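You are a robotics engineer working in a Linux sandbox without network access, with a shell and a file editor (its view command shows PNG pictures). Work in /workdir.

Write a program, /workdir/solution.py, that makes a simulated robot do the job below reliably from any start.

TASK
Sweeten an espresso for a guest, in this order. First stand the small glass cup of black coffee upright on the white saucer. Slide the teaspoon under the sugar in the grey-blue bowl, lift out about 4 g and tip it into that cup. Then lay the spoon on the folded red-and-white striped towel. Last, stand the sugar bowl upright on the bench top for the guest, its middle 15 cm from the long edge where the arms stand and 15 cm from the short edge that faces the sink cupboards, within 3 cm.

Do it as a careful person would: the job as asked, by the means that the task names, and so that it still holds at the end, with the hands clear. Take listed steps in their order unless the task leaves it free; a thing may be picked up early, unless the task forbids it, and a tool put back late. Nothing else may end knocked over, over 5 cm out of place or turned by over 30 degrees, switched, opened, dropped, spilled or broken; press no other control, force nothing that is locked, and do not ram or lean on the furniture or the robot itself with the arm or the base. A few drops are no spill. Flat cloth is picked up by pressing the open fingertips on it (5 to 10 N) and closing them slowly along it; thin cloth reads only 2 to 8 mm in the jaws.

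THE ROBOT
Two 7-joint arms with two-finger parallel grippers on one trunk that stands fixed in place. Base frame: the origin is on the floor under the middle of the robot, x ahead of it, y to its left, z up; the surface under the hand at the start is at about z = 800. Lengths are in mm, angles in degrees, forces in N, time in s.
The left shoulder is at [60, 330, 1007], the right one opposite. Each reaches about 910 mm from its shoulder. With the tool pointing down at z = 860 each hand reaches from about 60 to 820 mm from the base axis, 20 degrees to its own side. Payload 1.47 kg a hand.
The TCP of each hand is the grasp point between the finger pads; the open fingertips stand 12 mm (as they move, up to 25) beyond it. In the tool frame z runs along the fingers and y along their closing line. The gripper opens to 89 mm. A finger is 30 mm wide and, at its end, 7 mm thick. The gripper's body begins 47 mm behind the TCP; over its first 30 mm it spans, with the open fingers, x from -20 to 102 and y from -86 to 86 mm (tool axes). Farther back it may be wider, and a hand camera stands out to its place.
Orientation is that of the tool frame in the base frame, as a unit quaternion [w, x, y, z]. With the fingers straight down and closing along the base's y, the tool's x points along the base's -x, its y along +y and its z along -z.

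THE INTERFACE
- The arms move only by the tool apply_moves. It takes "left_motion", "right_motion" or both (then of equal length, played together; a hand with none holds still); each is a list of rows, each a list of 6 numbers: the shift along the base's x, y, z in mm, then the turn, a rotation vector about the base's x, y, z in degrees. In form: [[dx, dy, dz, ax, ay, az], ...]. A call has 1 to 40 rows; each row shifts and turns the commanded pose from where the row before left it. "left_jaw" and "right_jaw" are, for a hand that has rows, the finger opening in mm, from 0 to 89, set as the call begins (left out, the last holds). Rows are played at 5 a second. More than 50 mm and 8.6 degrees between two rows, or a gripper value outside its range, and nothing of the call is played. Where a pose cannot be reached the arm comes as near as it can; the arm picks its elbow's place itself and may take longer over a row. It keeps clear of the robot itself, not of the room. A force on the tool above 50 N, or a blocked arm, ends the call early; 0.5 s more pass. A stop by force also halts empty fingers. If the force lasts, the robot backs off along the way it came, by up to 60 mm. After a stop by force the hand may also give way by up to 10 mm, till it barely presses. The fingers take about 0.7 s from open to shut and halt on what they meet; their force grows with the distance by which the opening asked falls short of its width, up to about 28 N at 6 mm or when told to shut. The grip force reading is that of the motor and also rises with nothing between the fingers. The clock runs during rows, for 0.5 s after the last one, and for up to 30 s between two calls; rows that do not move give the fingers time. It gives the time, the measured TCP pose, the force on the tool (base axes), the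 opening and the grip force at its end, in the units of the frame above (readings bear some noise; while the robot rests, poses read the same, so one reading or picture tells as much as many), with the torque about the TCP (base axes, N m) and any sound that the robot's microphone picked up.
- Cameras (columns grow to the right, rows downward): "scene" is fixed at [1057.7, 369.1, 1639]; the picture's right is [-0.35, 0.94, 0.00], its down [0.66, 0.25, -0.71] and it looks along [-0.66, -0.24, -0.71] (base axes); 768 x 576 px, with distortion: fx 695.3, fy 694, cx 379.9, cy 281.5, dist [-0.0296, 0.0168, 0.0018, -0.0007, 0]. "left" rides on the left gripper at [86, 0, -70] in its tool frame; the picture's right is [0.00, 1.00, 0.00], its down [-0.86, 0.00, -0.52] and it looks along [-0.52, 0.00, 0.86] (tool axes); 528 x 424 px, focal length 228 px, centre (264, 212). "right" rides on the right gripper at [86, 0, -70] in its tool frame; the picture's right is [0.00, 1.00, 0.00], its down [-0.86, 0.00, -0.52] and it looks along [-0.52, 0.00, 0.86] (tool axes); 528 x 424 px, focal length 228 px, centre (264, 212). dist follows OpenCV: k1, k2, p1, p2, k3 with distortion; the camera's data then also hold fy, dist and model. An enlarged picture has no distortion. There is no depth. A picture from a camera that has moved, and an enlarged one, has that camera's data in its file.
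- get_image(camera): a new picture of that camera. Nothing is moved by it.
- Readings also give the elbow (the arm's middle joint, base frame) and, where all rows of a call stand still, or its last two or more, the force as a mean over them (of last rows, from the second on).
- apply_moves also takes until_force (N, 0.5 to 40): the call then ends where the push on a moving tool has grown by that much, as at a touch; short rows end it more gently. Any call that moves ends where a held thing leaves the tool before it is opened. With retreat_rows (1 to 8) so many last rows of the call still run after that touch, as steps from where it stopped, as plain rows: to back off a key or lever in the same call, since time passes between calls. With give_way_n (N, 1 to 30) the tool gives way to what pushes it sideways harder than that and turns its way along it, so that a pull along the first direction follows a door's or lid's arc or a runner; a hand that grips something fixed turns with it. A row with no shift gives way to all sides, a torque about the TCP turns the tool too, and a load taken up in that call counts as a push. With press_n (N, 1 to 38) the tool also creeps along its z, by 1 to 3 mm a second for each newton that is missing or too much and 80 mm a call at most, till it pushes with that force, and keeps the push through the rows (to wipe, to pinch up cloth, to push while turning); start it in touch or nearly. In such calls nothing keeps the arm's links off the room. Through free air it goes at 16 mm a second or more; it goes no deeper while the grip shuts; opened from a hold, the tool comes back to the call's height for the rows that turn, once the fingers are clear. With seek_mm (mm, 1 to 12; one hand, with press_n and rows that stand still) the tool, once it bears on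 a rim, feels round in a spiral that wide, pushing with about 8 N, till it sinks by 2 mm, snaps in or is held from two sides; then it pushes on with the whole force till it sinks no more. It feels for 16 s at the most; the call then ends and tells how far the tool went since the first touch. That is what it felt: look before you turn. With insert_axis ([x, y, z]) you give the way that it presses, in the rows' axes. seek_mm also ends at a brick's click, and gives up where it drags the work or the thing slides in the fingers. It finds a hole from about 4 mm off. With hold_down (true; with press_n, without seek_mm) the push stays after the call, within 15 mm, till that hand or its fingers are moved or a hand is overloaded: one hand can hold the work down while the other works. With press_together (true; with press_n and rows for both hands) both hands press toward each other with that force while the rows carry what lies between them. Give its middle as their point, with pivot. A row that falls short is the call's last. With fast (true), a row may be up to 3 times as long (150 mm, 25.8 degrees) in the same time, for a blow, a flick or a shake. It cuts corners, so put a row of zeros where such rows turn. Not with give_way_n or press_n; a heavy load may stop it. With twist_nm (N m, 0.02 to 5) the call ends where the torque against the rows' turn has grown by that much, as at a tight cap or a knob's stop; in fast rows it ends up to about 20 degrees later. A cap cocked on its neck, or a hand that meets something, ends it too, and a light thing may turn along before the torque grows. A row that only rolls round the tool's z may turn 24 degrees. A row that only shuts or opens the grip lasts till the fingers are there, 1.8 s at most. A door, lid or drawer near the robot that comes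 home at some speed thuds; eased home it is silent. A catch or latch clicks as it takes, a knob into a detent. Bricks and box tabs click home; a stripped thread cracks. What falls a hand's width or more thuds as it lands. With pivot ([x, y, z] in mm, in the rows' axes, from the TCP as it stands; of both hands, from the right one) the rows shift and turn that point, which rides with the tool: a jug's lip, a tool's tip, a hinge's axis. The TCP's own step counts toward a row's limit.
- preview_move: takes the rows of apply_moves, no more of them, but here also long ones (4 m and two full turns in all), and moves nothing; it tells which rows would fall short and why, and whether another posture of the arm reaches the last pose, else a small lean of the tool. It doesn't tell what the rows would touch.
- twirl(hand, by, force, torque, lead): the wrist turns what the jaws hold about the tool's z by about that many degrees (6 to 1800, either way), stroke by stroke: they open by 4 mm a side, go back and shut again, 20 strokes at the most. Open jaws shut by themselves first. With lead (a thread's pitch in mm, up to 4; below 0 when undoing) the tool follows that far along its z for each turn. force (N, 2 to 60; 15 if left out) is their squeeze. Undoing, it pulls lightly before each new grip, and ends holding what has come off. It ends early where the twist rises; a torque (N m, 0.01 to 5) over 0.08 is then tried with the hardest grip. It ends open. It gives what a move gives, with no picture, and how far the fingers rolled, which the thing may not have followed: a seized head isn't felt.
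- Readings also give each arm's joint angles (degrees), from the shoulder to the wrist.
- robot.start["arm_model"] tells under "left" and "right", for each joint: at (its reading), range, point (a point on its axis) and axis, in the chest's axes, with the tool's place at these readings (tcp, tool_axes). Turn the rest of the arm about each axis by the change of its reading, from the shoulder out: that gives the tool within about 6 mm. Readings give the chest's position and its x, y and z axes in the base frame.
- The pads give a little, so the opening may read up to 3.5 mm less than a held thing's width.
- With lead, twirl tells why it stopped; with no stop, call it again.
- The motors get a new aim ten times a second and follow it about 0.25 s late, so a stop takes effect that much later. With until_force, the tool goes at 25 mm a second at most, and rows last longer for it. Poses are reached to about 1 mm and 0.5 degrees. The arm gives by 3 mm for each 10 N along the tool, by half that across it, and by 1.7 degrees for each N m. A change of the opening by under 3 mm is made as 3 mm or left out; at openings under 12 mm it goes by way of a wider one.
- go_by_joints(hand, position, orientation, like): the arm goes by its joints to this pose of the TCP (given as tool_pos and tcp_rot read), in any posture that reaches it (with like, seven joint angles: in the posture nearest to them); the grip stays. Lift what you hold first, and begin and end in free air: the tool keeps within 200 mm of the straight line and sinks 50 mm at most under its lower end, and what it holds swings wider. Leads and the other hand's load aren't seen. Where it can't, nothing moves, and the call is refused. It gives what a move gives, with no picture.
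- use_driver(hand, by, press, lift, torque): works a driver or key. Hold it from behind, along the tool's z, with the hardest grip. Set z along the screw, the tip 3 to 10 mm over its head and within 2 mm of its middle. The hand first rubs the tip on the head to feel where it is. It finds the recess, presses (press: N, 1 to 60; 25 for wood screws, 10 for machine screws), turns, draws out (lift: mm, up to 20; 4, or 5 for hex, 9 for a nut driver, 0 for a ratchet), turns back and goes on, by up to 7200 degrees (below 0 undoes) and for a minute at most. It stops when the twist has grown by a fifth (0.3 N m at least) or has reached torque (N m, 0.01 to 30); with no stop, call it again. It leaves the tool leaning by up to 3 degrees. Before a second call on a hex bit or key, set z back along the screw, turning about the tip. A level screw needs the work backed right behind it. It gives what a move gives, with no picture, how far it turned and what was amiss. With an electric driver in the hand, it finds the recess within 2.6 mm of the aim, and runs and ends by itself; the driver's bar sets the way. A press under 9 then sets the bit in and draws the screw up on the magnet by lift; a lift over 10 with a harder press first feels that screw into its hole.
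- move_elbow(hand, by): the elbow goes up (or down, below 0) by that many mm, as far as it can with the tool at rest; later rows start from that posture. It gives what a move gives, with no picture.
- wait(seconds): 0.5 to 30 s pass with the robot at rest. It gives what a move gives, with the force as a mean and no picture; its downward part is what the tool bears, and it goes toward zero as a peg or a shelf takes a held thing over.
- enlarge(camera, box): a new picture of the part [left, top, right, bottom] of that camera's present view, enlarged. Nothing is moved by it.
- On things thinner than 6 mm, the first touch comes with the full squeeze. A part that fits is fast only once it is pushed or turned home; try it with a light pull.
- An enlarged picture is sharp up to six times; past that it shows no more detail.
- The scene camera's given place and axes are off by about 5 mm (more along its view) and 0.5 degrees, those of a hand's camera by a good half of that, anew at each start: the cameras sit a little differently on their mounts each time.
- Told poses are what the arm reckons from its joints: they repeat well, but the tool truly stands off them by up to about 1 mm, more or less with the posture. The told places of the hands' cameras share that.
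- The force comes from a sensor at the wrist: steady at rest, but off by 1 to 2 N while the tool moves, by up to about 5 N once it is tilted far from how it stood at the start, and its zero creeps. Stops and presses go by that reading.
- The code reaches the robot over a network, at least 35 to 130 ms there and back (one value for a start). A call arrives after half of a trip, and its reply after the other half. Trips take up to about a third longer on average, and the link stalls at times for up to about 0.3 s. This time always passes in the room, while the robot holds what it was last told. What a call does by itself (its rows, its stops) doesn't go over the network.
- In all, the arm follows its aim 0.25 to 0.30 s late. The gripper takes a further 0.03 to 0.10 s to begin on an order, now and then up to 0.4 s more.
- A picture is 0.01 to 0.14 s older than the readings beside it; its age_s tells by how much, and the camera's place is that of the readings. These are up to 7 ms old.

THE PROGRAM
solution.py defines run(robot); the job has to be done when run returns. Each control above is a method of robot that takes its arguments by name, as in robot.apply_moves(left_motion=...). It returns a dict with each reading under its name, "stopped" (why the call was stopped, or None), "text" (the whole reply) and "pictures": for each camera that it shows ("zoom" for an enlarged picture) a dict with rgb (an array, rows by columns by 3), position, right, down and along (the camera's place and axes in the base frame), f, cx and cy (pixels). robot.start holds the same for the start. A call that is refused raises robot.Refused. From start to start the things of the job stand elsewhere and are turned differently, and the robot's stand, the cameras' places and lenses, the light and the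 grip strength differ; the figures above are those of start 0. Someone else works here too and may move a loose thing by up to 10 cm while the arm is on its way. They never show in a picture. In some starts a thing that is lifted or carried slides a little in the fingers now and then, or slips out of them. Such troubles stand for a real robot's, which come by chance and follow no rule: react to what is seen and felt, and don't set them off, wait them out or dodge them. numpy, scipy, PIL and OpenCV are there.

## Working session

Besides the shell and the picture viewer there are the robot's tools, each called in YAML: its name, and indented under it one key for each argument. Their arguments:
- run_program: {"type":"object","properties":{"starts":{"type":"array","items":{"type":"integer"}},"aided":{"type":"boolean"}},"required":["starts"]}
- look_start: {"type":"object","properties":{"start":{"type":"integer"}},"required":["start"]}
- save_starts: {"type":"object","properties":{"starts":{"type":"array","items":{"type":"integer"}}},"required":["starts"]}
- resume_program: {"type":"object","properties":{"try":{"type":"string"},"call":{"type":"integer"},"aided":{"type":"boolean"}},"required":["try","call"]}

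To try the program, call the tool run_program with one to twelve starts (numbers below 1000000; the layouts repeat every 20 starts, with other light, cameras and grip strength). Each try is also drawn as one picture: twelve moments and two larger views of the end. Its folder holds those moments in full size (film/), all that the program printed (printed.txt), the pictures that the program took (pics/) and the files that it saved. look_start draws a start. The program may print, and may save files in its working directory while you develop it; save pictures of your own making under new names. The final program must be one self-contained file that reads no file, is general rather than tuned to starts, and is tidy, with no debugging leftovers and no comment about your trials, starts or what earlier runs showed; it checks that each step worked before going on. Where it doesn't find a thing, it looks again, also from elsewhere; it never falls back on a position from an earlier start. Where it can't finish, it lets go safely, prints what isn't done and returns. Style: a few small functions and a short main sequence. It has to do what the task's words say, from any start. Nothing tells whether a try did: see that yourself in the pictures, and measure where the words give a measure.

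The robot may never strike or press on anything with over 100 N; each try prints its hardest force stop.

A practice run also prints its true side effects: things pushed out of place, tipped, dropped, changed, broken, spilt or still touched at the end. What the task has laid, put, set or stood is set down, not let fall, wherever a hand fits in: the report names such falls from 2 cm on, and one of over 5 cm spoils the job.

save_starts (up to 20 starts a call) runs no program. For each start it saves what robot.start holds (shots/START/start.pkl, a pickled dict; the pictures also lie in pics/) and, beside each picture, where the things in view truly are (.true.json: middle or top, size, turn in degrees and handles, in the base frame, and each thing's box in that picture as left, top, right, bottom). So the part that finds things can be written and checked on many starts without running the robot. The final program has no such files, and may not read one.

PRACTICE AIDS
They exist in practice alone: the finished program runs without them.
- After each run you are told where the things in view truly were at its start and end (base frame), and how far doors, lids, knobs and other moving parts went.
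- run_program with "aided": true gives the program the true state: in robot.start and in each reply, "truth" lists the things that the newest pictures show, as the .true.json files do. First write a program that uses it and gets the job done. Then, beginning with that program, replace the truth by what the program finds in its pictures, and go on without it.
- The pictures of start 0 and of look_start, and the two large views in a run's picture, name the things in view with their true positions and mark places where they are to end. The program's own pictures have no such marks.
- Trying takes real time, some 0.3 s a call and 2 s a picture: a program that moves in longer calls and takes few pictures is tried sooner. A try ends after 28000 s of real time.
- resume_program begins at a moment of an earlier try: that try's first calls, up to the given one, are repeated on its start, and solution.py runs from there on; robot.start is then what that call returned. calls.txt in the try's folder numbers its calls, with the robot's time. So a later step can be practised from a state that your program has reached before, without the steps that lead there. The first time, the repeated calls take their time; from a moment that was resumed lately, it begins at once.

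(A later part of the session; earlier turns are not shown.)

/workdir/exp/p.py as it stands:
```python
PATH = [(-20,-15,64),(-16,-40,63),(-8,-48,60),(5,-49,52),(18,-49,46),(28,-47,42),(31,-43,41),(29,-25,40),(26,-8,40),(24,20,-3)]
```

View /workdir/runs/025_start167/film.png

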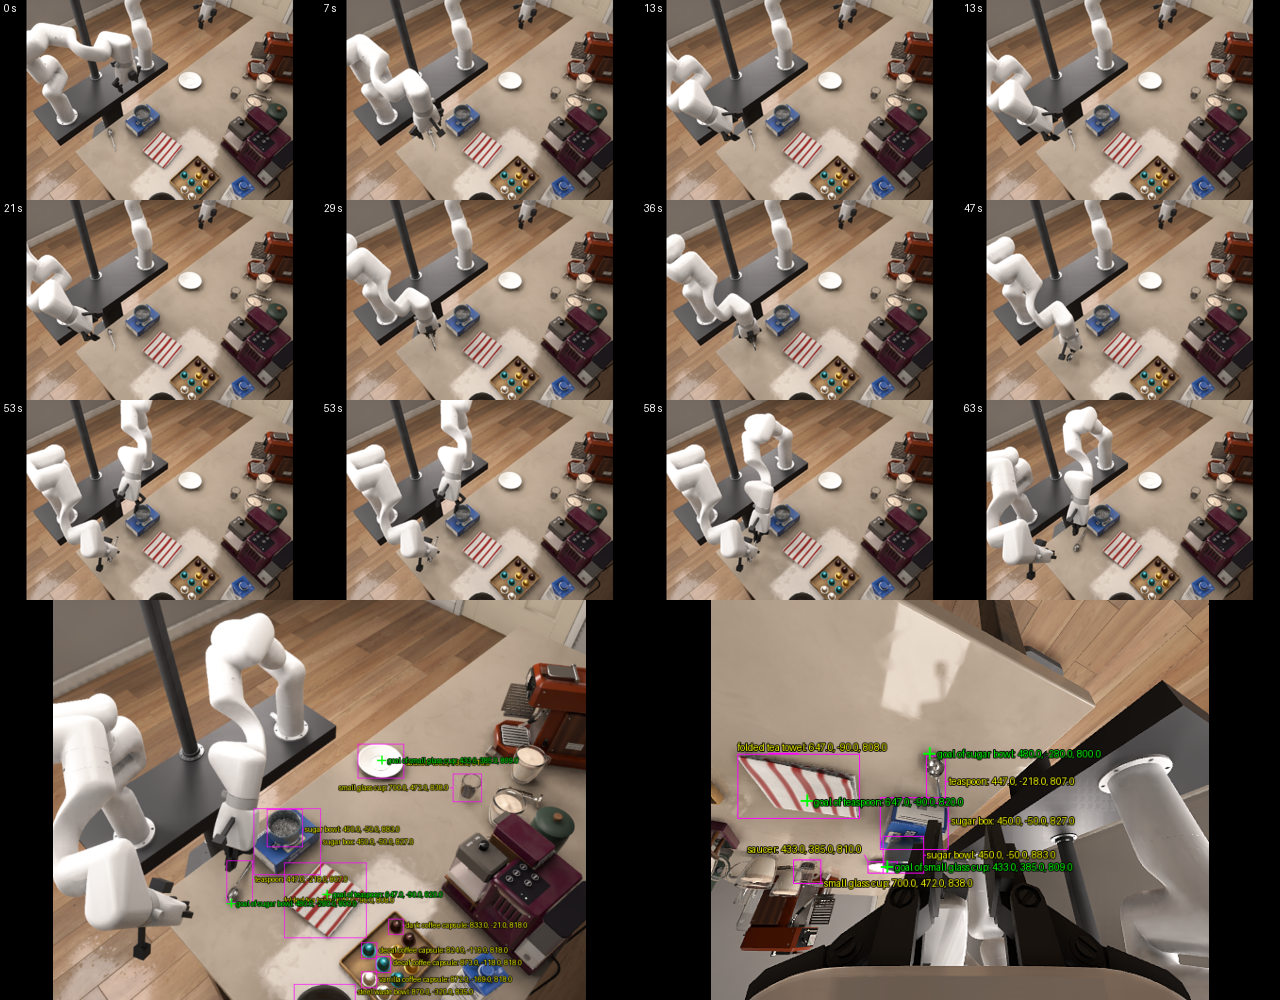

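```bash
cd /workdir; cat tools/mk.sh; wc -l src/*.py; cat src/arm.py
```

```text
#!/bin/sh
cd /workdir; for p in "$@"; do cat src/$p.py; done > solution.py; python -c "import solution" ; rm -f log.txt
   34 src/aided.py
  214 src/arm.py
   24 src/benchpour.py
   61 src/debug.py
  115 src/fit.py
  413 src/job.py
  180 src/see.py
   10 src/x.py
 1051 total
"""Sweetens an espresso: cup onto the saucer, a spoon of sugar into it, spoon onto the towel, bowl to the guest."""
from contextlib import suppress

import cv2
import numpy as np
from scipy.spatial.transform import Rotation

BENCH = 800.0
SHOULDER = {"left": np.array([60.0, 330.0]), "right": np.array([60.0, -330.0])}


class Trouble(Exception):
    """A step that could not be completed."""


# ---------------------------------------------------------------- poses

def shift(x=0.0, y=0.0, z=0.0):
    pose = np.eye(4)
    pose[:3, 3] = x, y, z
    return pose


def turn(axis, degrees):
    pose = np.eye(4)
    pose[:3, :3] = Rotation.from_euler(axis, degrees, degrees=True).as_matrix()
    return pose


def place(xy, z, heading=0.0, pitch=0.0):
    """A frame at (xy, z) whose x axis has this heading and dips by pitch."""
    return shift(xy[0], xy[1], z) @ turn("z", heading) @ turn("y", pitch)


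def tool(lean=0.0):
    """Fingers down, camera ahead, the hand leaning back by so many degrees."""
    return turn("y", -lean) @ turn("x", 180)


def apply(pose, points):
    return np.asarray(points, float) @ pose[:3, :3].T + pose[:3, 3]


def wrap(degrees):
    return (degrees + 180) % 360 - 180


def bearing(vector):
    return np.degrees(np.arctan2(vector[1], vector[0]))


def unit(heading):
    return np.array([np.cos(np.radians(heading)), np.sin(np.radians(heading))])


def heading_of(pose):
    """Heading of a tool pose: where its camera side faces, from its closing line."""
    return wrap(bearing(pose[:2, 1]) + 90)


def difference(start, end):
    spin = Rotation.from_matrix(end[:3, :3] @ start[:3, :3].T).as_rotvec(degrees=True)
    return np.r_[end[:3, 3] - start[:3, 3], spin]


def within(start, end, millimetres, degrees):
    step = difference(start, end)
    return np.linalg.norm(step[:3]) < millimetres and np.linalg.norm(step[3:]) < degrees


def advance(pose, step):
    out = pose.copy()
    out[:3, 3] += step[:3]
    out[:3, :3] = Rotation.from_rotvec(step[3:], degrees=True).as_matrix() @ pose[:3, :3]
    return out


# ---------------------------------------------------------------- arms

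CAMERA = shift(86, 0, -70)


class Arm:
    def __init__(self, robot, side, readings):
        self.robot, self.side, self.readings = robot, side, readings
        self.aim = self.pose
        self.load = self.taken_at = None
        self.camera_error = np.zeros(3)

    def read(self, name):
        return self.readings[f"{self.side}_{name}"]

    @property
    def pose(self):
        w, x, y, z = self.read("tcp_rot")
        pose = shift(*self.read("tool_pos"))
        pose[:3, :3] = Rotation.from_quat([x, y, z, w]).as_matrix()
        return pose

    def holding(self):
        """What is in the hand, if it has not slipped out."""
        if self.read("width") < 1.5 or f"{self.side} hand): the held thing left" in str(self.readings.get("stopped")):
            self.load = None
        return self.load

    def make_sure(self):
        load = self.load
        if load and not self.holding():
            raise Trouble(f"the {load} slipped out of the {self.side} hand")

    def play(self, rows, jaw=None, **options):
        """Plays rows; returns why they were stopped, or None."""
        if jaw is not None:
            options[f"{self.side}_jaw"] = float(jaw)
        for first in range(0, len(rows), 40):
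            options[f"{self.side}_motion"] = np.asarray(rows[first:first + 40], float).tolist()
            self.readings.update(self.robot.apply_moves(**options))
            if self.readings["stopped"]:
                break
        return self.readings["stopped"]

    def follow(self, poses, speed=200.0, spin=40.0, rest=0, **options):
        """Goes through the poses at mm/s and degrees/s; returns why it stopped, or None."""
        rows, at = [], self.aim
        for pose in poses:
            step = difference(at, pose)
            seconds = max(np.linalg.norm(step[:3]) / speed, np.linalg.norm(step[3:]) / spin)
            count = max(1, int(np.ceil(5 * seconds - 0.05)))
            rows += [step / count] * count
            at = pose
        stopped = self.play(rows + [np.zeros(6)] * rest, **options)
        arrived = not stopped and within(at, self.pose, 2.5, 1.5)
        self.aim = advance(at, 0.4 * difference(at, self.pose)) if arrived else self.pose
        self.make_sure()
        return stopped

    def move(self, *poses, **options):
        """Goes through free air and makes sure of arriving."""
        if self.follow(poses, **options) or not within(poses[-1], self.pose, 6, 4):
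            raise Trouble(f"the {self.side} hand did not get where it was sent")

    def rise(self, height, **options):
        self.move(shift(z=height) @ self.aim, **options)

    def touch_down(self, depth, force, speed=10.0):
        """Goes straight down until it meets something."""
        if not self.follow([shift(z=-depth) @ self.aim], speed=speed, until_force=force):
            raise Trouble(f"the {self.side} hand met nothing on its way down")

    def swing(self, goal, **options):
        """Goes to a pose far off, turning the way round that the wrist's last joint allows."""
        start = self.aim
        here, there = self.reach(start[:2, 3]), self.reach(goal[:2, 3])
        joint = self.read("joint angles")[6] * (1 if self.side == "left" else -1)
        wound = joint + wrap(heading_of(start) - here - joint)
        sweep = 0.0 if within(start, goal, 30, 20) else wrap(heading_of(goal) - there) + there - wound - here
        rest = difference(start, turn("z", -sweep) @ goal)
        way = []
        for part in np.linspace(0, 1, int(abs(sweep) / 30) + 2)[1:]:
            pose = turn("z", sweep * part) @ advance(start, rest * part)
            pose[:3, 3] = start[:3, 3] + part * (goal[:3, 3] - start[:3, 3])
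            way.append(pose)
        self.move(*way, **options)

    def go_by_joints(self, goal, posture):
        """Goes through wide free air into a known posture, whatever turns the joints have gathered."""
        x, y, z, w = Rotation.from_matrix(goal[:3, :3]).as_quat()
        try:
            self.readings.update(self.robot.go_by_joints(hand=self.side, position=goal[:3, 3].tolist(),
                                                         orientation=[w, x, y, z], like=posture))
        except self.robot.Refused as refusal:
            raise Trouble(f"the {self.side} arm could not change its posture") from refusal
        self.aim = self.pose
        self.move(goal)

    def take(self, thing, narrowest, widest):
        """Shuts the fingers on a thing of known width."""
        self.play([np.zeros(6)] * 2, jaw=0)
        if not narrowest < self.read("width") < widest:
            raise Trouble(f"the {self.side} hand did not get the {thing}")
        self.load, self.taken_at = thing, self.aim

    def release(self, opening):
        self.load = None
        self.play([np.zeros(6)] * 2, jaw=opening)

    def reach(self, xy):
        """The bearing of a place from the shoulder."""
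        return bearing(xy - SHOULDER[self.side])

    def room(self, xy, overhang):
        """How far a hand at xy must turn aside for its wrist, so far behind, to have room beside the shoulder."""
        far = np.linalg.norm(xy - SHOULDER[self.side])
        return np.degrees(np.arccos(np.clip((far ** 2 + overhang ** 2 - 340 ** 2) / (2 * far * overhang), -1, 1)))

    def outward(self, xy, overhang):
        """A heading at xy that keeps the wrist on the arm's own side."""
        return self.reach(xy) + self.room(xy, overhang) * (1 if self.side == "right" else -1)

    def corrected(self, picture):
        position = picture["position"] - self.pose[:3, :3] @ self.camera_error
        return {**picture, "position": position, "along": np.asarray(picture["along"])}

    def picture(self):
        return self.corrected(self.robot.get_image(camera=self.side)["pictures"][self.side])

    def close_up(self, point, radius):
        """An enlarged picture of what lies within radius of a point."""
        ray = apply(np.linalg.inv(self.pose @ CAMERA @ turn("y", -31)), point)
        size, scale = np.array([528.0, 424.0]), 228.0 / max(ray[2], 1.0)
        half = np.clip(scale * radius / size[1], 1 / 12, 0.5) * size
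        middle = np.clip(size / 2 + scale * np.array([ray[1], -ray[0]]), half, size - half)
        box = [int(round(edge)) for edge in np.r_[middle - half, middle + half]]
        return self.corrected(self.robot.enlarge(camera=self.side, box=box)["pictures"]["zoom"])
```

```bash
cd /workdir; cat src/job.py
```

```text
# ---------------------------------------------------------------- the job

CUP_GRIP = shift(-3, 0, 58) @ tool(35)
PICK_GRIP = shift(0, 0, 25.5) @ tool()
SCOOP_GRIP = shift(*HANDLE_END) @ tool(65) @ shift(z=-10)
RIM_GRIP = shift(0, -44, 54) @ tool()
TIP = shift(70, 0, 10)
GRAMS = 4.0

VIEWS = {
    "corner of the bench": [((600, -290), 0, 0), ((520, -380), 10, 40), ((640, -200), 0, 0, 1220)],
    "saucer": [((540, 280),), ((600, 120),), ((540, 460),), ((440, 200),)],
    "cup": [((640, 320),), ((640, 160),), ((620, 480),), ((480, 250),)],
    "sugar bowl": [((470, -130),), ((470, -290),), ((560, 0),)],
    "spoon": [((470, -290),), ((620, -150),), ((420, -140),), ((600, -380),)],
    "towel": [((620, -140),), ((580, -320),), ((580, 0),)],
}
PARKED = {"left": (480, 360), "right": (500, -400)}
REACHING_ACROSS = [95, 30, -60, 98, 58, 42, -53]


class Job:
    """What is known so far: places as poses in the base frame, the held spoon as a pose in the left hand."""

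    def __init__(self, robot):
        readings = dict(robot.start)
        self.left, self.right = Arm(robot, "left", readings), Arm(robot, "right", readings)
        self.goal = self.cup = self.bowl = self.spoon = None
        self.sugar = "in the bowl"


def look_from(arm, xy, lean=28.0, heading=None, z=1150.0):
    """Takes an empty hand's camera to a place over the bench; at a lean of 31 degrees it looks straight down."""
    heading = arm.outward(np.array(xy), 165) if heading is None else heading
    arm.swing(place(xy, z, heading) @ tool(lean) @ np.linalg.inv(CAMERA), jaw=89)


def search(arm, thing, see):
    for view in VIEWS[thing]:
        look_from(arm, *view)
        found = see(arm)
        if found is not None:
            return found
    raise Trouble(f"the {thing} was not found")


def apart(one, other):
    return np.linalg.norm(one[:2, 3] - other[:2, 3])


def come_down(arm, thing, see, target, grasp, heights, **options):
    """Closes in on a thing, looking at every height, and starts over if it has been moved."""
    level = 0
    for _ in range(5 * len(heights)):
        pose = shift(z=heights[level]) @ grasp(target)
        if level == 0:
            arm.swing(pose, **options)
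        else:
            arm.move(pose, speed=80, until_force=8)
        seen = see(arm, target)
        if seen is not None and within(grasp(target), grasp(seen), *((30, 25) if level == 0 else (6, 10))):
            level += 1
        elif seen is not None or level > 0:
            arm.rise(heights[0] - heights[level], speed=80)
            level = 0
        else:
            break
        target = target if seen is None else seen
        if level == len(heights):
            return target
    raise Trouble(f"the {thing} was lost from sight")


def survey(job):
    for arm in (job.left, job.right):
        arm.camera_error = arm.camera_error + see_fingers(arm)
    job.goal = apply(search(job.right, "corner of the bench", see_corner), (150, 150, 0))[:2]


def cup_grasp(arm, cup):
    """Leans the hand away from the machines, with its closing line clear of the handle and its wrist bent."""
    headings = arm.reach(cup[:2, 3]) + np.r_[-60:-21, 22:61]
    off_handle = np.abs(wrap(2 * (headings - bearing(cup[:2, 0])))) / 2
    cost = np.abs(headings - heading_of(arm.aim)) + 20 * np.maximum(off_handle - 30, 0)
    return place(cup[:2, 3], cup[2, 3], headings[np.argmin(cost)]) @ CUP_GRIP


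def seat_cup(job):
    arm = job.left
    saucer, cup = search(arm, "saucer", see_saucer), search(arm, "cup", see_cup)
    come_down(arm, "cup", see_cup, cup, lambda cup: cup_grasp(arm, cup), (130, 50, 0), jaw=82)
    arm.take("cup", 51, 59)
    arm.rise(32, speed=40)
    side = np.sign(heading_of(arm.aim) - arm.reach(arm.aim[:2, 3]))

    def over(saucer):
        xy = saucer[:2, 3]
        return place(xy, BENCH + SAUCER_WELL, arm.reach(xy) + side * max(38, arm.room(xy, 140))) @ CUP_GRIP

    saucer = come_down(arm, "saucer", see_saucer, saucer, over, (26,), speed=80, spin=25)
    arm.move(shift(z=26) @ over(saucer), shift(z=12) @ over(saucer), speed=40, until_force=4)
    arm.touch_down(22, force=4)
    arm.release(82)
    arm.rise(110, speed=100)
    job.cup, saucer = see_cup(arm, shift(z=SAUCER_WELL) @ saucer), see_saucer(arm, saucer)
    if job.cup is None or saucer is None or apart(job.cup, saucer) > 10:
        raise Trouble("the cup does not stand in the middle of the saucer")
    look_from(arm, PARKED["left"])


def leaning(job, spoon):
    """The turn that keeps the hand's body off the sugar bowl when it takes a spoon close to it."""
    ahead, aside, _ = apply(np.linalg.inv(spoon), job.bowl[:3, 3])
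    if np.hypot(max(ahead - 110, -45 - ahead, 0), max(abs(aside) - 86, 0)) > 55:
        return None
    toward = bearing(job.bowl[:2, 3] - spoon[:2, 3])
    return turn("z", toward) @ turn("y", -28) @ turn("z", -toward)


def pick_spoon(job, spoon):
    """The right hand takes the spoon by its neck and carries it low to the place that is free for the bowl."""
    arm = job.right

    def grasp(spoon):
        reach, lean = arm.reach(spoon[:2, 3]), leaning(job, spoon)
        heading = reach + np.clip(wrap(bearing(spoon[:2, 0]) - reach), -170, 170)
        return shift(*spoon[:3, 3]) @ (np.eye(4) if lean is None else lean) @ turn("z", heading) @ PICK_GRIP

    spoon = come_down(arm, "spoon", see_spoon, spoon, grasp, (130, 45, 22), jaw=22)
    crowded = leaning(job, spoon) is not None
    arm.move(shift(z=22) @ grasp(spoon), jaw=15 if crowded else 22)
    arm.touch_down(45, force=3, speed=12)
    arm.rise(0.5)
    arm.take("spoon", 3.5, 9)
    arm.rise(22, speed=60)
    carry = place(job.goal, 0, arm.reach(job.goal) - arm.reach(spoon[:2, 3])) @ shift(*-spoon[:2, 3])
    arm.move(carry @ arm.aim, speed=100)
    arm.taken_at = carry @ arm.taken_at
    if crowded:
        put_back(arm)
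        arm.rise(130, speed=100)
        pick_spoon(job, carry @ spoon)


def meeting(job, height=38, pitch=28):
    """The spoon's pose where it changes hands."""
    return place(job.goal, BENCH + height, -65, pitch)


def hand_over(job):
    left, right, meet = job.left, job.right, meeting(job)
    right.swing(meeting(job, 22, 0) @ PICK_GRIP)
    right.taken_at = meeting(job, 0, 0) @ PICK_GRIP
    right.move(meet @ PICK_GRIP)
    left.go_by_joints(shift(0, 60, 100) @ meet @ SCOOP_GRIP @ shift(z=-70), REACHING_ACROSS)
    left.move(meet @ SCOOP_GRIP @ shift(z=-70), jaw=24)
    right.make_sure()
    left.move(meet @ SCOOP_GRIP, speed=60)
    left.take("spoon", 6, 11)
    left.taken_at, job.spoon = meeting(job, 14, 15) @ SCOOP_GRIP, np.linalg.inv(SCOOP_GRIP)
    right.release(24)
    right.move(right.aim @ shift(z=-40), shift(0, -100, 100) @ right.aim @ shift(z=-40))
    check_spoon(job, slide=10)
    if not within(job.spoon, np.linalg.inv(SCOOP_GRIP), 15, 12):
        raise Trouble("the spoon sits askew in the left hand")
    left.rise(70, speed=60)


def check_spoon(job, slide=0):
    """Measures how the spoon sits in the left hand; tells whether there is sugar on it."""
    hand = job.left.pose
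    spoon, covered = see_held_spoon(job.left, hand @ (np.linalg.inv(SCOOP_GRIP) if slide else job.spoon), slide)
    if spoon is None:
        raise Trouble("the spoon is not seen in the left hand")
    job.spoon = np.linalg.inv(hand) @ spoon
    return covered > 0.42


def spoon_at(job, frame, ahead, height, pitch, aside=0.0, roll=0.0):
    """The left hand's pose that has the spoon's tip at a place in a vessel's frame."""
    tip = frame @ place((ahead, aside), height, 0, pitch) @ turn("x", roll)
    return tip @ np.linalg.inv(job.spoon @ TIP)


def lead_spoon(job, frame, way, **options):
    job.left.move(*[spoon_at(job, frame, *step) for step in way], **options)


def scoop(job, rim, lift_pitch):
    """Feels for the bowl's bottom, slides the spoon along it and lifts it out at a pitch that limits the heap."""
    arm = job.left
    lead_spoon(job, rim, [(-14, 5, 60), (-18, -12, 64), (-12, -38, 63)], speed=50, spin=25)
    arm.touch_down(24, force=1.2, speed=4)
    bottom = (arm.pose @ job.spoon @ TIP)[2, 3] - rim[2, 3]
    log('bottom', bottom)
    way = [(-8, bottom + 2, 61), (5, bottom + 1.5, 53), (18, bottom + 1.5, 46), (28, bottom + 3.5, 41),
           (31, bottom + 8, max(lift_pitch, 38)), (29, -25, lift_pitch), (26, -8, lift_pitch), (22, 0, 14)]
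    lead_spoon(job, rim, way, speed=20, spin=15)


def weigh(job, rim):
    """Shows the spoonful side-on to the right hand's camera, against the bowl's dark wall."""
    for height in (3, -4):
        lead_spoon(job, rim, [(22, height, 12, -10, -15)], speed=20, spin=15, rest=2)
        spoon, grams = see_heap(job.right, job.left.pose @ job.spoon)
        if spoon is None:
            return None
        job.spoon = np.linalg.inv(job.left.pose) @ spoon
    return grams


def rim_of(bowl):
    return place(bowl[:2, 3], bowl[2, 3] + BOWL_HEIGHT, -90)


def fill_spoon(job):
    left, right = job.left, job.right
    lift_pitch = 38.0
    for tried in range(6):
        left.swing(spoon_at(job, rim_of(job.bowl), -20, 60, 35), speed=100, spin=25)
        bowl = see_bowl(left, job.bowl)
        if bowl is None:
            raise Trouble("the sugar bowl was lost from sight")
        job.bowl, rim = bowl, rim_of(bowl)
        eye = shift(-192, 0, 73) @ place(rim[:2, 3], rim[2, 3], 180) @ tool(-12) @ np.linalg.inv(CAMERA)
        if tried == 0:
            right.swing(shift(0, -170, 80) @ eye, jaw=89)
        right.move(eye)
        scoop(job, rim, lift_pitch)
        grams = weigh(job, rim)
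        log('GRAMS', grams, 'pitch', lift_pitch)
        if grams is not None and abs(grams - GRAMS) < 0.55 + 0.12 * tried:
            lead_spoon(job, rim, [(20, 5, 10), (20, 35, 0)], speed=30, spin=15)
            job.sugar = "on the spoon"
            right.move(shift(0, -170, 80) @ eye)
            return
        lead_spoon(job, rim, [(8, -10, 30), (0, -20, 75), (-20, 30, 65)], speed=40, spin=25)
        if grams is None or not within(job.spoon, np.linalg.inv(SCOOP_GRIP), 25, 22):
            raise Trouble("the spoon has shifted in the left hand")
        lift_pitch = np.clip(lift_pitch + np.clip(2 * (grams - GRAMS), -3, 3), 30, 42)
    raise Trouble("no spoonful came near enough to 4 g")


def pour(job):
    arm = job.left
    for _ in range(4):
        mouth = place(job.cup[:2, 3], BENCH + SAUCER_WELL + CUP_HEIGHT, arm.outward(job.cup[:2, 3], 344))
        lead_spoon(job, mouth, [(14, 65, 0)], speed=70, spin=15)
        cup = see_cup(arm, place(job.cup[:2, 3], BENCH + SAUCER_WELL))
        if cup is None:
            raise Trouble("the cup was lost from sight")
        moved, job.cup = apart(cup, job.cup), cup
        if moved < 10:
            break
    if not check_spoon(job):
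        job.sugar = "in the bowl"
        raise Trouble("there is no sugar on the spoon")
    mouth[:2, 3] = job.cup[:2, 3]
    lead_spoon(job, mouth, [(14, 20, 0), (12, 9, 15), (9, -1, 30), (7, -9, 45), (5, -13, 60), (2, -13, 82)],
               speed=30, spin=15, rest=3)
    job.sugar = "in the cup"
    lead_spoon(job, mouth, [(2, 20, 70), (0, 65, 30)], speed=60, spin=30)
    if check_spoon(job):
        job.sugar = "on the spoon"
        raise Trouble("sugar is left on the spoon")


def sweeten(job):
    if job.sugar == "in the cup":
        return
    if not job.left.holding():
        job.sugar, job.bowl = "in the bowl", search(job.right, "sugar bowl", see_bowl)
        pick_spoon(job, search(job.right, "spoon", see_spoon))
        hand_over(job)
        fill_spoon(job)
    pour(job)


def hand_back(job):
    left, right, meet = job.left, job.right, meeting(job)
    grasp = meet @ shift(z=-6) @ PICK_GRIP
    right.swing(shift(0, -100, 100) @ grasp @ shift(z=-40), jaw=24)
    left.rise(50)
    left.go_by_joints(shift(z=180) @ meet @ np.linalg.inv(job.spoon), REACHING_ACROSS)
    left.move(shift(z=10) @ meet @ np.linalg.inv(job.spoon), speed=80)
    check_spoon(job, slide=10)
    left.move(meet @ np.linalg.inv(job.spoon))
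    right.move(grasp @ shift(z=-40))
    right.move(grasp, speed=40)
    right.take("spoon", 4.5, 9)
    right.taken_at = meeting(job, 0, 0) @ PICK_GRIP
    left.release(24)
    left.move(left.aim @ shift(z=-70), shift(0, 60, 100) @ left.aim @ shift(z=-70))
    look_from(left, PARKED["left"])
    right.move(meeting(job, 22, 0) @ PICK_GRIP)


def lay_spoon(job):
    arm = job.right
    towel = search(arm, "towel", see_towel)
    if job.left.holding():
        hand_back(job)
    else:
        spoon = search(arm, "spoon", see_spoon)
        if apart(spoon, towel) < 50:
            return
        pick_spoon(job, spoon)
    heading = arm.reach(towel[:2, 3])

    def over(towel):
        short = np.clip(np.linalg.norm(towel[:2, 3] - SHOULDER["right"]) - 695, 0, 45)
        return place(towel[:2, 3] - short * unit(heading), towel[2, 3] + 1, heading, -7) @ PICK_GRIP

    arm.swing(place(job.goal + (30, 0), BENCH + 44, heading, -7) @ PICK_GRIP, speed=100)
    towel = come_down(arm, "towel", see_towel, towel, over, (27,), speed=100)
    arm.move(shift(z=27) @ over(towel), speed=60)
    arm.touch_down(40, force=3)
    arm.release(22)
    laid = place(arm.pose[:2, 3], towel[2, 3], heading)
    arm.rise(30, speed=80)
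    arm.move(shift(*-25 * unit(heading), 60) @ arm.aim)
    spoon, towel = see_spoon(arm, laid), see_towel(arm)
    if spoon is None or towel is None or apart(spoon, towel) > 55:
        raise Trouble("the spoon does not lie on the towel")


def serve_bowl(job):
    arm, goal = job.right, place(job.goal, BENCH)

    def pinch(bowl):
        return place(bowl[:2, 3], bowl[2, 3], 90) @ RIM_GRIP

    bowl = come_down(arm, "sugar bowl", see_bowl, search(arm, "sugar bowl", see_bowl), pinch, (110, 40, 0), jaw=30)
    arm.take("sugar bowl", 4, 11)
    arm.rise(15, speed=40)
    arm.move(shift(z=bowl[2, 3] + 15 - BENCH) @ pinch(goal), shift(z=15) @ pinch(goal), speed=80)
    arm.touch_down(25, force=5)
    arm.release(30)
    arm.rise(110, speed=80)
    bowl = see_bowl(arm, goal)
    if bowl is None or apart(bowl, goal) > 15:
        raise Trouble("the sugar bowl does not stand in its place")


def put_back(arm):
    """Sets what the hand holds down where it was taken."""
    home = arm.taken_at
    top = max(arm.aim[2, 3], home[2, 3] + 20)
    with suppress(Trouble):
        arm.rise(top - arm.aim[2, 3], speed=60)
        arm.swing(shift(z=top - home[2, 3]) @ home, speed=80, spin=25)
        arm.move(shift(z=20) @ home, speed=60)
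    if arm.holding():
        arm.touch_down(arm.aim[2, 3] - home[2, 3] + 22, force=4)
    arm.release(min(89, arm.read("width") + 16))


def withdraw(job, arm):
    """Leaves a hand empty and out of the other's way."""
    with suppress(Trouble):
        if arm is job.left and arm.holding() == "spoon" and apart(arm.aim, arm.taken_at) > 60:
            arm.rise(max(0, BENCH + 150 - (arm.aim @ job.spoon @ TIP)[2, 3]), speed=40)
        if arm.holding():
            put_back(arm)
    arm.release(min(89, arm.read("width") + 8))
    if arm.aim[2, 3] < 1010:
        arm.follow([arm.aim @ shift(z=-50)], speed=80)
        arm.follow([shift(z=max(0, 1010 - arm.aim[2, 3])) @ arm.aim], speed=100)
    look_from(arm, PARKED[arm.side])


def recover(job):
    """Parks both hands, an empty one first, for another attempt; a spoonful of sugar stays where it is."""
    for arm in sorted((job.left, job.right), key=lambda arm: bool(arm.holding())):
        if not (arm is job.left and arm.holding() and job.sugar == "on the spoon"):
            withdraw(job, arm)


def attempt(job, step, tries):
    for _ in range(tries):
        try:
            log('STEP', step.__name__)
            return step(job)
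        except Trouble as trouble:
            print(f"{trouble}.".capitalize())
            log('TROUBLE', trouble)
            recover(job)
    raise Trouble("every attempt failed")


STEPS = [
    (survey, 2, "find the bench's corner"),
    (seat_cup, 5, "stand the cup on the saucer"),
    (sweeten, 12, "tip the sugar into the cup"),
    (lay_spoon, 9, "lay the spoon on the towel"),
    (serve_bowl, 5, "stand the sugar bowl in its place"),
]


def run(robot):
    job = Job(robot)
    for index, (step, tries, _) in enumerate(STEPS):
        try:
            attempt(job, step, tries)
        except (Trouble, robot.Refused) as trouble:
            for arm in (job.right, job.left):
                with suppress(Trouble, robot.Refused):
                    withdraw(job, arm)
            print(f"Stopped: {trouble}. Not done:", "; ".join(words for _, _, words in STEPS[index:]))
            return
    print("The job is done.")
```

```bash
cd /workdir; cat src/see.py
```

```text
# ---------------------------------------------------------------- the things and their shapes

BOX_HEIGHT, BOWL_HEIGHT, TOWEL_HEIGHT, SAUCER_WELL, CUP_HEIGHT = 54, 58, 16, 6, 76

FINGER = np.r_[edge((-14.3, 44.5, -22.5), (-14.3, 44.5, 5.5), 6), edge((-11.3, 44.5, 9.5), (11.7, 44.5, 9.5), 6),
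               edge((15.7, 46.5, 9.5), (15.7, 50.5, 9.5), 3), edge((15.7, 51.5, 7.5), (15.7, 51.5, -4.5), 3)]
CUP = [ring(26.3, 75.5), ring(22.5, 28)]
CUP_HANDLE = [edge((32, -3.2, 62), (50, -3.2, 62), 6), edge((32, 3.2, 62), (50, 3.2, 62), 6),
              edge((50, -2.5, 60), (50, 2.5, 60), 2)]
SAUCER = [ring(75, 19, 40), ring(31.5, 5)]
BOWL = [np.r_[ring(47, BOWL_HEIGHT), ring(44.3, BOWL_HEIGHT)]]
SPOON_EDGE = np.array([(-70, 1.5, 2), (-66, 4.2, 1.5), (-55, 4.4, 1.5), (-43, 4, 2.5), (-31, 3.5, 4), (-19, 3, 5.5),
                       (-7, 2.5, 8), (5, 2.1, 10.5), (14, 1.8, 12.5), (22, 1.9, 12.5), (24, 3, 12), (26, 6.5, 11),
                       (30, 10.3, 9.5), (35, 12.8, 8.3), (40, 14, 7.5), (45, 14.4, 7.2), (50, 14, 7.2), (55, 12.7, 7.6),
                       (60, 10.7, 8.2), (65, 7.7, 9), (69, 3.8, 9.8), (70, 0, 10)])
HANDLE, NECK, SCOOP = (mirrored(line(*part)) for part in (SPOON_EDGE[:10], SPOON_EDGE[6:10], SPOON_EDGE[10:]))
SCOOP_INSIDE = mirrored(np.r_[SPOON_EDGE[13:20] * (1, 0.2, 1), SPOON_EDGE[13:20] * (1, 0.6, 1)])
SPOON_SIDE = [np.r_[line((4, 0, 10), (11, 0, 11.4), (17, 0, 11.8), (21, 0, 10.8)),
                    line((4, 0, 12), (11, 0, 13.4), (17, 0, 13.8), (22, 0, 13))],
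              line((23, 0, 9), (26, 0, 6), (30, 0, 3.5), (35, 0, 1.5), (40, 0, 0.4), (45, 0, 0), (50, 0, 0.2),
                   (55, 0, 1), (60, 0, 2.7), (65, 0, 5.4), (68, 0, 8))]
HANDLE_END, SCOOP_MIDDLE = np.array([-52, 0, 1.5]), np.array([47, 0, 8])


def ramp(values, low, high):
    return np.clip((values - low) / (high - low), 0, 1)


def grow(mask, pixels):
    return cv2.dilate(np.float32(mask), np.ones((2 * pixels + 1,) * 2))


def tones(picture):
    """The logarithms of red, green and blue, relative to the picture's prevailing colour."""
    logs = smooth(np.log(picture["rgb"] + 10.0), 0.8)
    return np.moveaxis(logs - np.median(logs[:260].reshape(-1, 3), 0), 2, 0)


def stripes(picture):
    red, green, blue = tones(picture)
    return (red - green - 1.5 * np.abs(green - blue) > 0.3) * grow(blue > -0.15, 4)


def busy(picture):
    green = tones(picture)[1]
    return ramp(smooth(np.abs(green - smooth(green, 2)), 1.0), 0.02, 0.08)


def see_fingers(arm):
    """How far the open fingers seem shifted, which tells how the camera sits on its mount."""
    picture, fingers = arm.picture(), [FINGER, FINGER * (1, -1, 1)]
    marks = [(ramp(tones(picture)[1], -0.3, -0.7), mirrored(FINGER) * (0.8, 1, 1) - (0, 0, 3))]
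    pose = fit(picture, fingers, arm.pose, grid(span(9, 1.5), span(9, 1.5), span(9, 1.5)), 0.5, marks)
    return np.zeros(3) if pose is None else apply(np.linalg.inv(arm.pose), pose[:3, 3])


def see_corner(arm):
    """The bench's corner between the long edge at the arms and the short edge on their right."""
    picture = arm.picture()
    red, green, blue = tones(picture)
    step = smooth(red - 2 * blue, 2) - smooth(red - 2 * blue, 10)
    top = ramp(red - blue, 0.25, 0.1) * ramp(green, -0.7, -0.4) * ramp(step, 0.02, -0.02)
    floor = ramp(step, 0, 0.04)
    short, long = edge((0, 0, 0), (240, 0, 0), 16), edge((0, 0, 0), (0, 240, 0), 16)
    marks = [(top, short + (0, 9, 0)), (floor, short - (0, 9, 0)), (top, long + (9, 0, 0)), (floor, long - (9, 0, 0))]
    return scan(picture, [short, long], 5, 0.15, marks, heading=(-2, 0, 2))


def locate(arm, near, roughly, closely):
    """Measures a thing where it is expected or, if it is not there, wherever it shows in the camera's view."""
    found = None if near is None else closely(near)
    if found is None:
        near = roughly(arm.picture())
        found = None if near is None else closely(near)
    return found


def see_cup(arm, near=None):
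    """The cup's foot, with the x axis along its handle."""
    def roughly(picture):
        dark = ramp(tones(picture)[1], -0.4, -1.0)
        return scan(picture, CUP, 3, 0.1, [(dark, ring(12, 28, 10)), (1 - dark, ring(33, CUP_HEIGHT, 12))])

    def closely(near):
        picture = arm.close_up(apply(near, (0, 0, 60)), 62)
        cup = fit(picture, CUP, near, NEARBY, 0.28)
        turned = None if cup is None else fit(picture, CUP_HANDLE, cup, grid(heading=span(180, 2)), 0.3)
        return cup if turned is None else turned

    return locate(arm, near, roughly, closely)


def see_saucer(arm, near=None):
    def roughly(picture):
        return scan(picture, SAUCER, 3, 0.05, [(ramp(tones(picture)[2], -0.3, 0.2), ring(55, 12, 12))])

    def closely(near):
        return fit(arm.close_up(apply(near, (0, 0, 20)), 105), SAUCER[:1], near, NEARBY, 0.25)

    return locate(arm, near, roughly, closely)


def see_bowl(arm, near=None):
    """The sugar bowl's foot, on the box or on the bench."""
    def roughly(picture):
        red, _, blue = tones(picture)
        return scan(picture, BOWL, 3, 0.15, [(ramp(blue - red, 0.05, 0.25), ring(44.5, BOWL_HEIGHT, 12))], z=(0, BOX_HEIGHT))

    def closely(near):
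        return fit(arm.close_up(apply(near, (0, 0, BOWL_HEIGHT)), 75), BOWL, near, NEARBY, 0.3)

    return locate(arm, near, roughly, closely)


def see_spoon(arm, near=None):
    """The lying spoon, with the x axis toward its tip; from afar it is a busy grey patch with a calm margin."""
    def hollow(picture):
        dim = ramp(smooth(tones(picture)[1], 1.5), 0.0, -0.25)
        return dim * (1 - grow(stripes(picture), 1)), SCOOP_INSIDE

    def roughly(picture):
        red, green, blue = tones(picture)
        lively, striped = busy(picture), grow(stripes(picture), 1)
        steel = lively * ramp(np.abs(red - blue), 0.45, 0.25) * ramp(smooth(green, 3), -0.95, -0.65) * (1 - striped)
        calm = ramp(green, -0.9, -0.5) * np.maximum(1 - lively, grow(striped, 1))
        marks = [(steel, SPOON_EDGE[2:10] * (1, 0, 1)), (steel, SCOOP_INSIDE[::2]), hollow(picture),
                 (calm, mirrored(SPOON_EDGE[1::2] + (0, 10, 0)))]
        return scan(picture, [HANDLE[::2], SCOOP[::2]], 5, 0.05, marks, 0.1, heading=range(0, 360, 10))

    def closely(near):
        picture = arm.close_up(apply(near, (10, 0, 8)), 95)
        on_towel = sample(smooth(stripes(picture), 30), project(picture, near[:3, 3])) > 0.05
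        frame = place(near[:2, 3], BENCH + TOWEL_HEIGHT * on_towel, bearing(near[:2, 0]))
        spoon = fit(picture, [HANDLE, SCOOP], frame, grid(span(15, 2.5), span(15, 2.5), 0, span(15, 3)), 0.38, faint=0.1)
        return None if spoon is None else fit(picture, [SCOOP], spoon, grid(), 0.15, [hollow(picture)], 0.1)

    return locate(arm, near, roughly, closely)


def see_towel(arm, near=None):
    """The middle of the rectangle that the towel's red stripes span."""
    picture = arm.picture()
    points = on_plane(picture, cv2.medianBlur(stripes(picture), 3), BENCH + TOWEL_HEIGHT)
    if len(points) < 300:
        return None
    middle = np.median(points, 0)
    for _ in range(4):
        middle, size, _ = cv2.minAreaRect(np.float32(points[np.linalg.norm(points - middle, axis=1) < 115]))
    log('   towel size', size)
    return place(middle, BENCH + TOWEL_HEIGHT) if 115 < min(size) and max(size) < 185 else None


def see_held_spoon(arm, guess, slide):
    """The spoon that is held by its handle's end, and the share of its scoop that sugar covers."""
    picture = arm.close_up(apply(guess, (34, 0, 10)), 38)
    steps = grid(span(slide, 2.5), span(3, 1.5), pitch=span(16, 1), roll=span(40, 8))
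    pose = fit(picture, [NECK - HANDLE_END, SCOOP - HANDLE_END], guess @ shift(*HANDLE_END), steps, 0.25, faint=0.1)
    if pose is None:
        return None, None
    spoon = pose @ shift(*-HANDLE_END)
    return spoon, sample(smooth(busy(picture), 4), project(picture, apply(spoon, SCOOP_INSIDE))).mean()


def see_heap(arm, guess):
    """The spoon as seen from its side, and the grams on it by the area of the heap above its rim."""
    picture = arm.close_up(apply(guess, SCOOP_MIDDLE), 30)
    steps = grid(span(9, 1), pitch=span(10, 0.5))
    pose = fit(picture, [part - HANDLE_END for part in SPOON_SIDE], guess @ shift(*HANDLE_END), steps, 0.3, faint=0.05)
    if pose is None:
        return None, None
    spoon = pose @ shift(*-HANDLE_END)
    pixels = project(picture, apply(spoon, grid(np.arange(34, 72, 0.25), 0, np.arange(9.5, 21, 0.25))[:, :3]))
    shades = sample(smooth(picture["rgb"][..., 0], 0.8), pixels).reshape(152, -1)
    wall, sugar = np.percentile(shades, (25, 98))
    white = np.uint8(shades > max(0.65 * wall + 0.35 * sugar, 1.4 * wall))
    area = np.cumprod(cv2.morphologyEx(white, cv2.MORPH_CLOSE, np.ones((9, 9))), 1).sum() / 16
    log('   heap area', area, wall, sugar)
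    return spoon, 2.6 + 0.0125 * area
```

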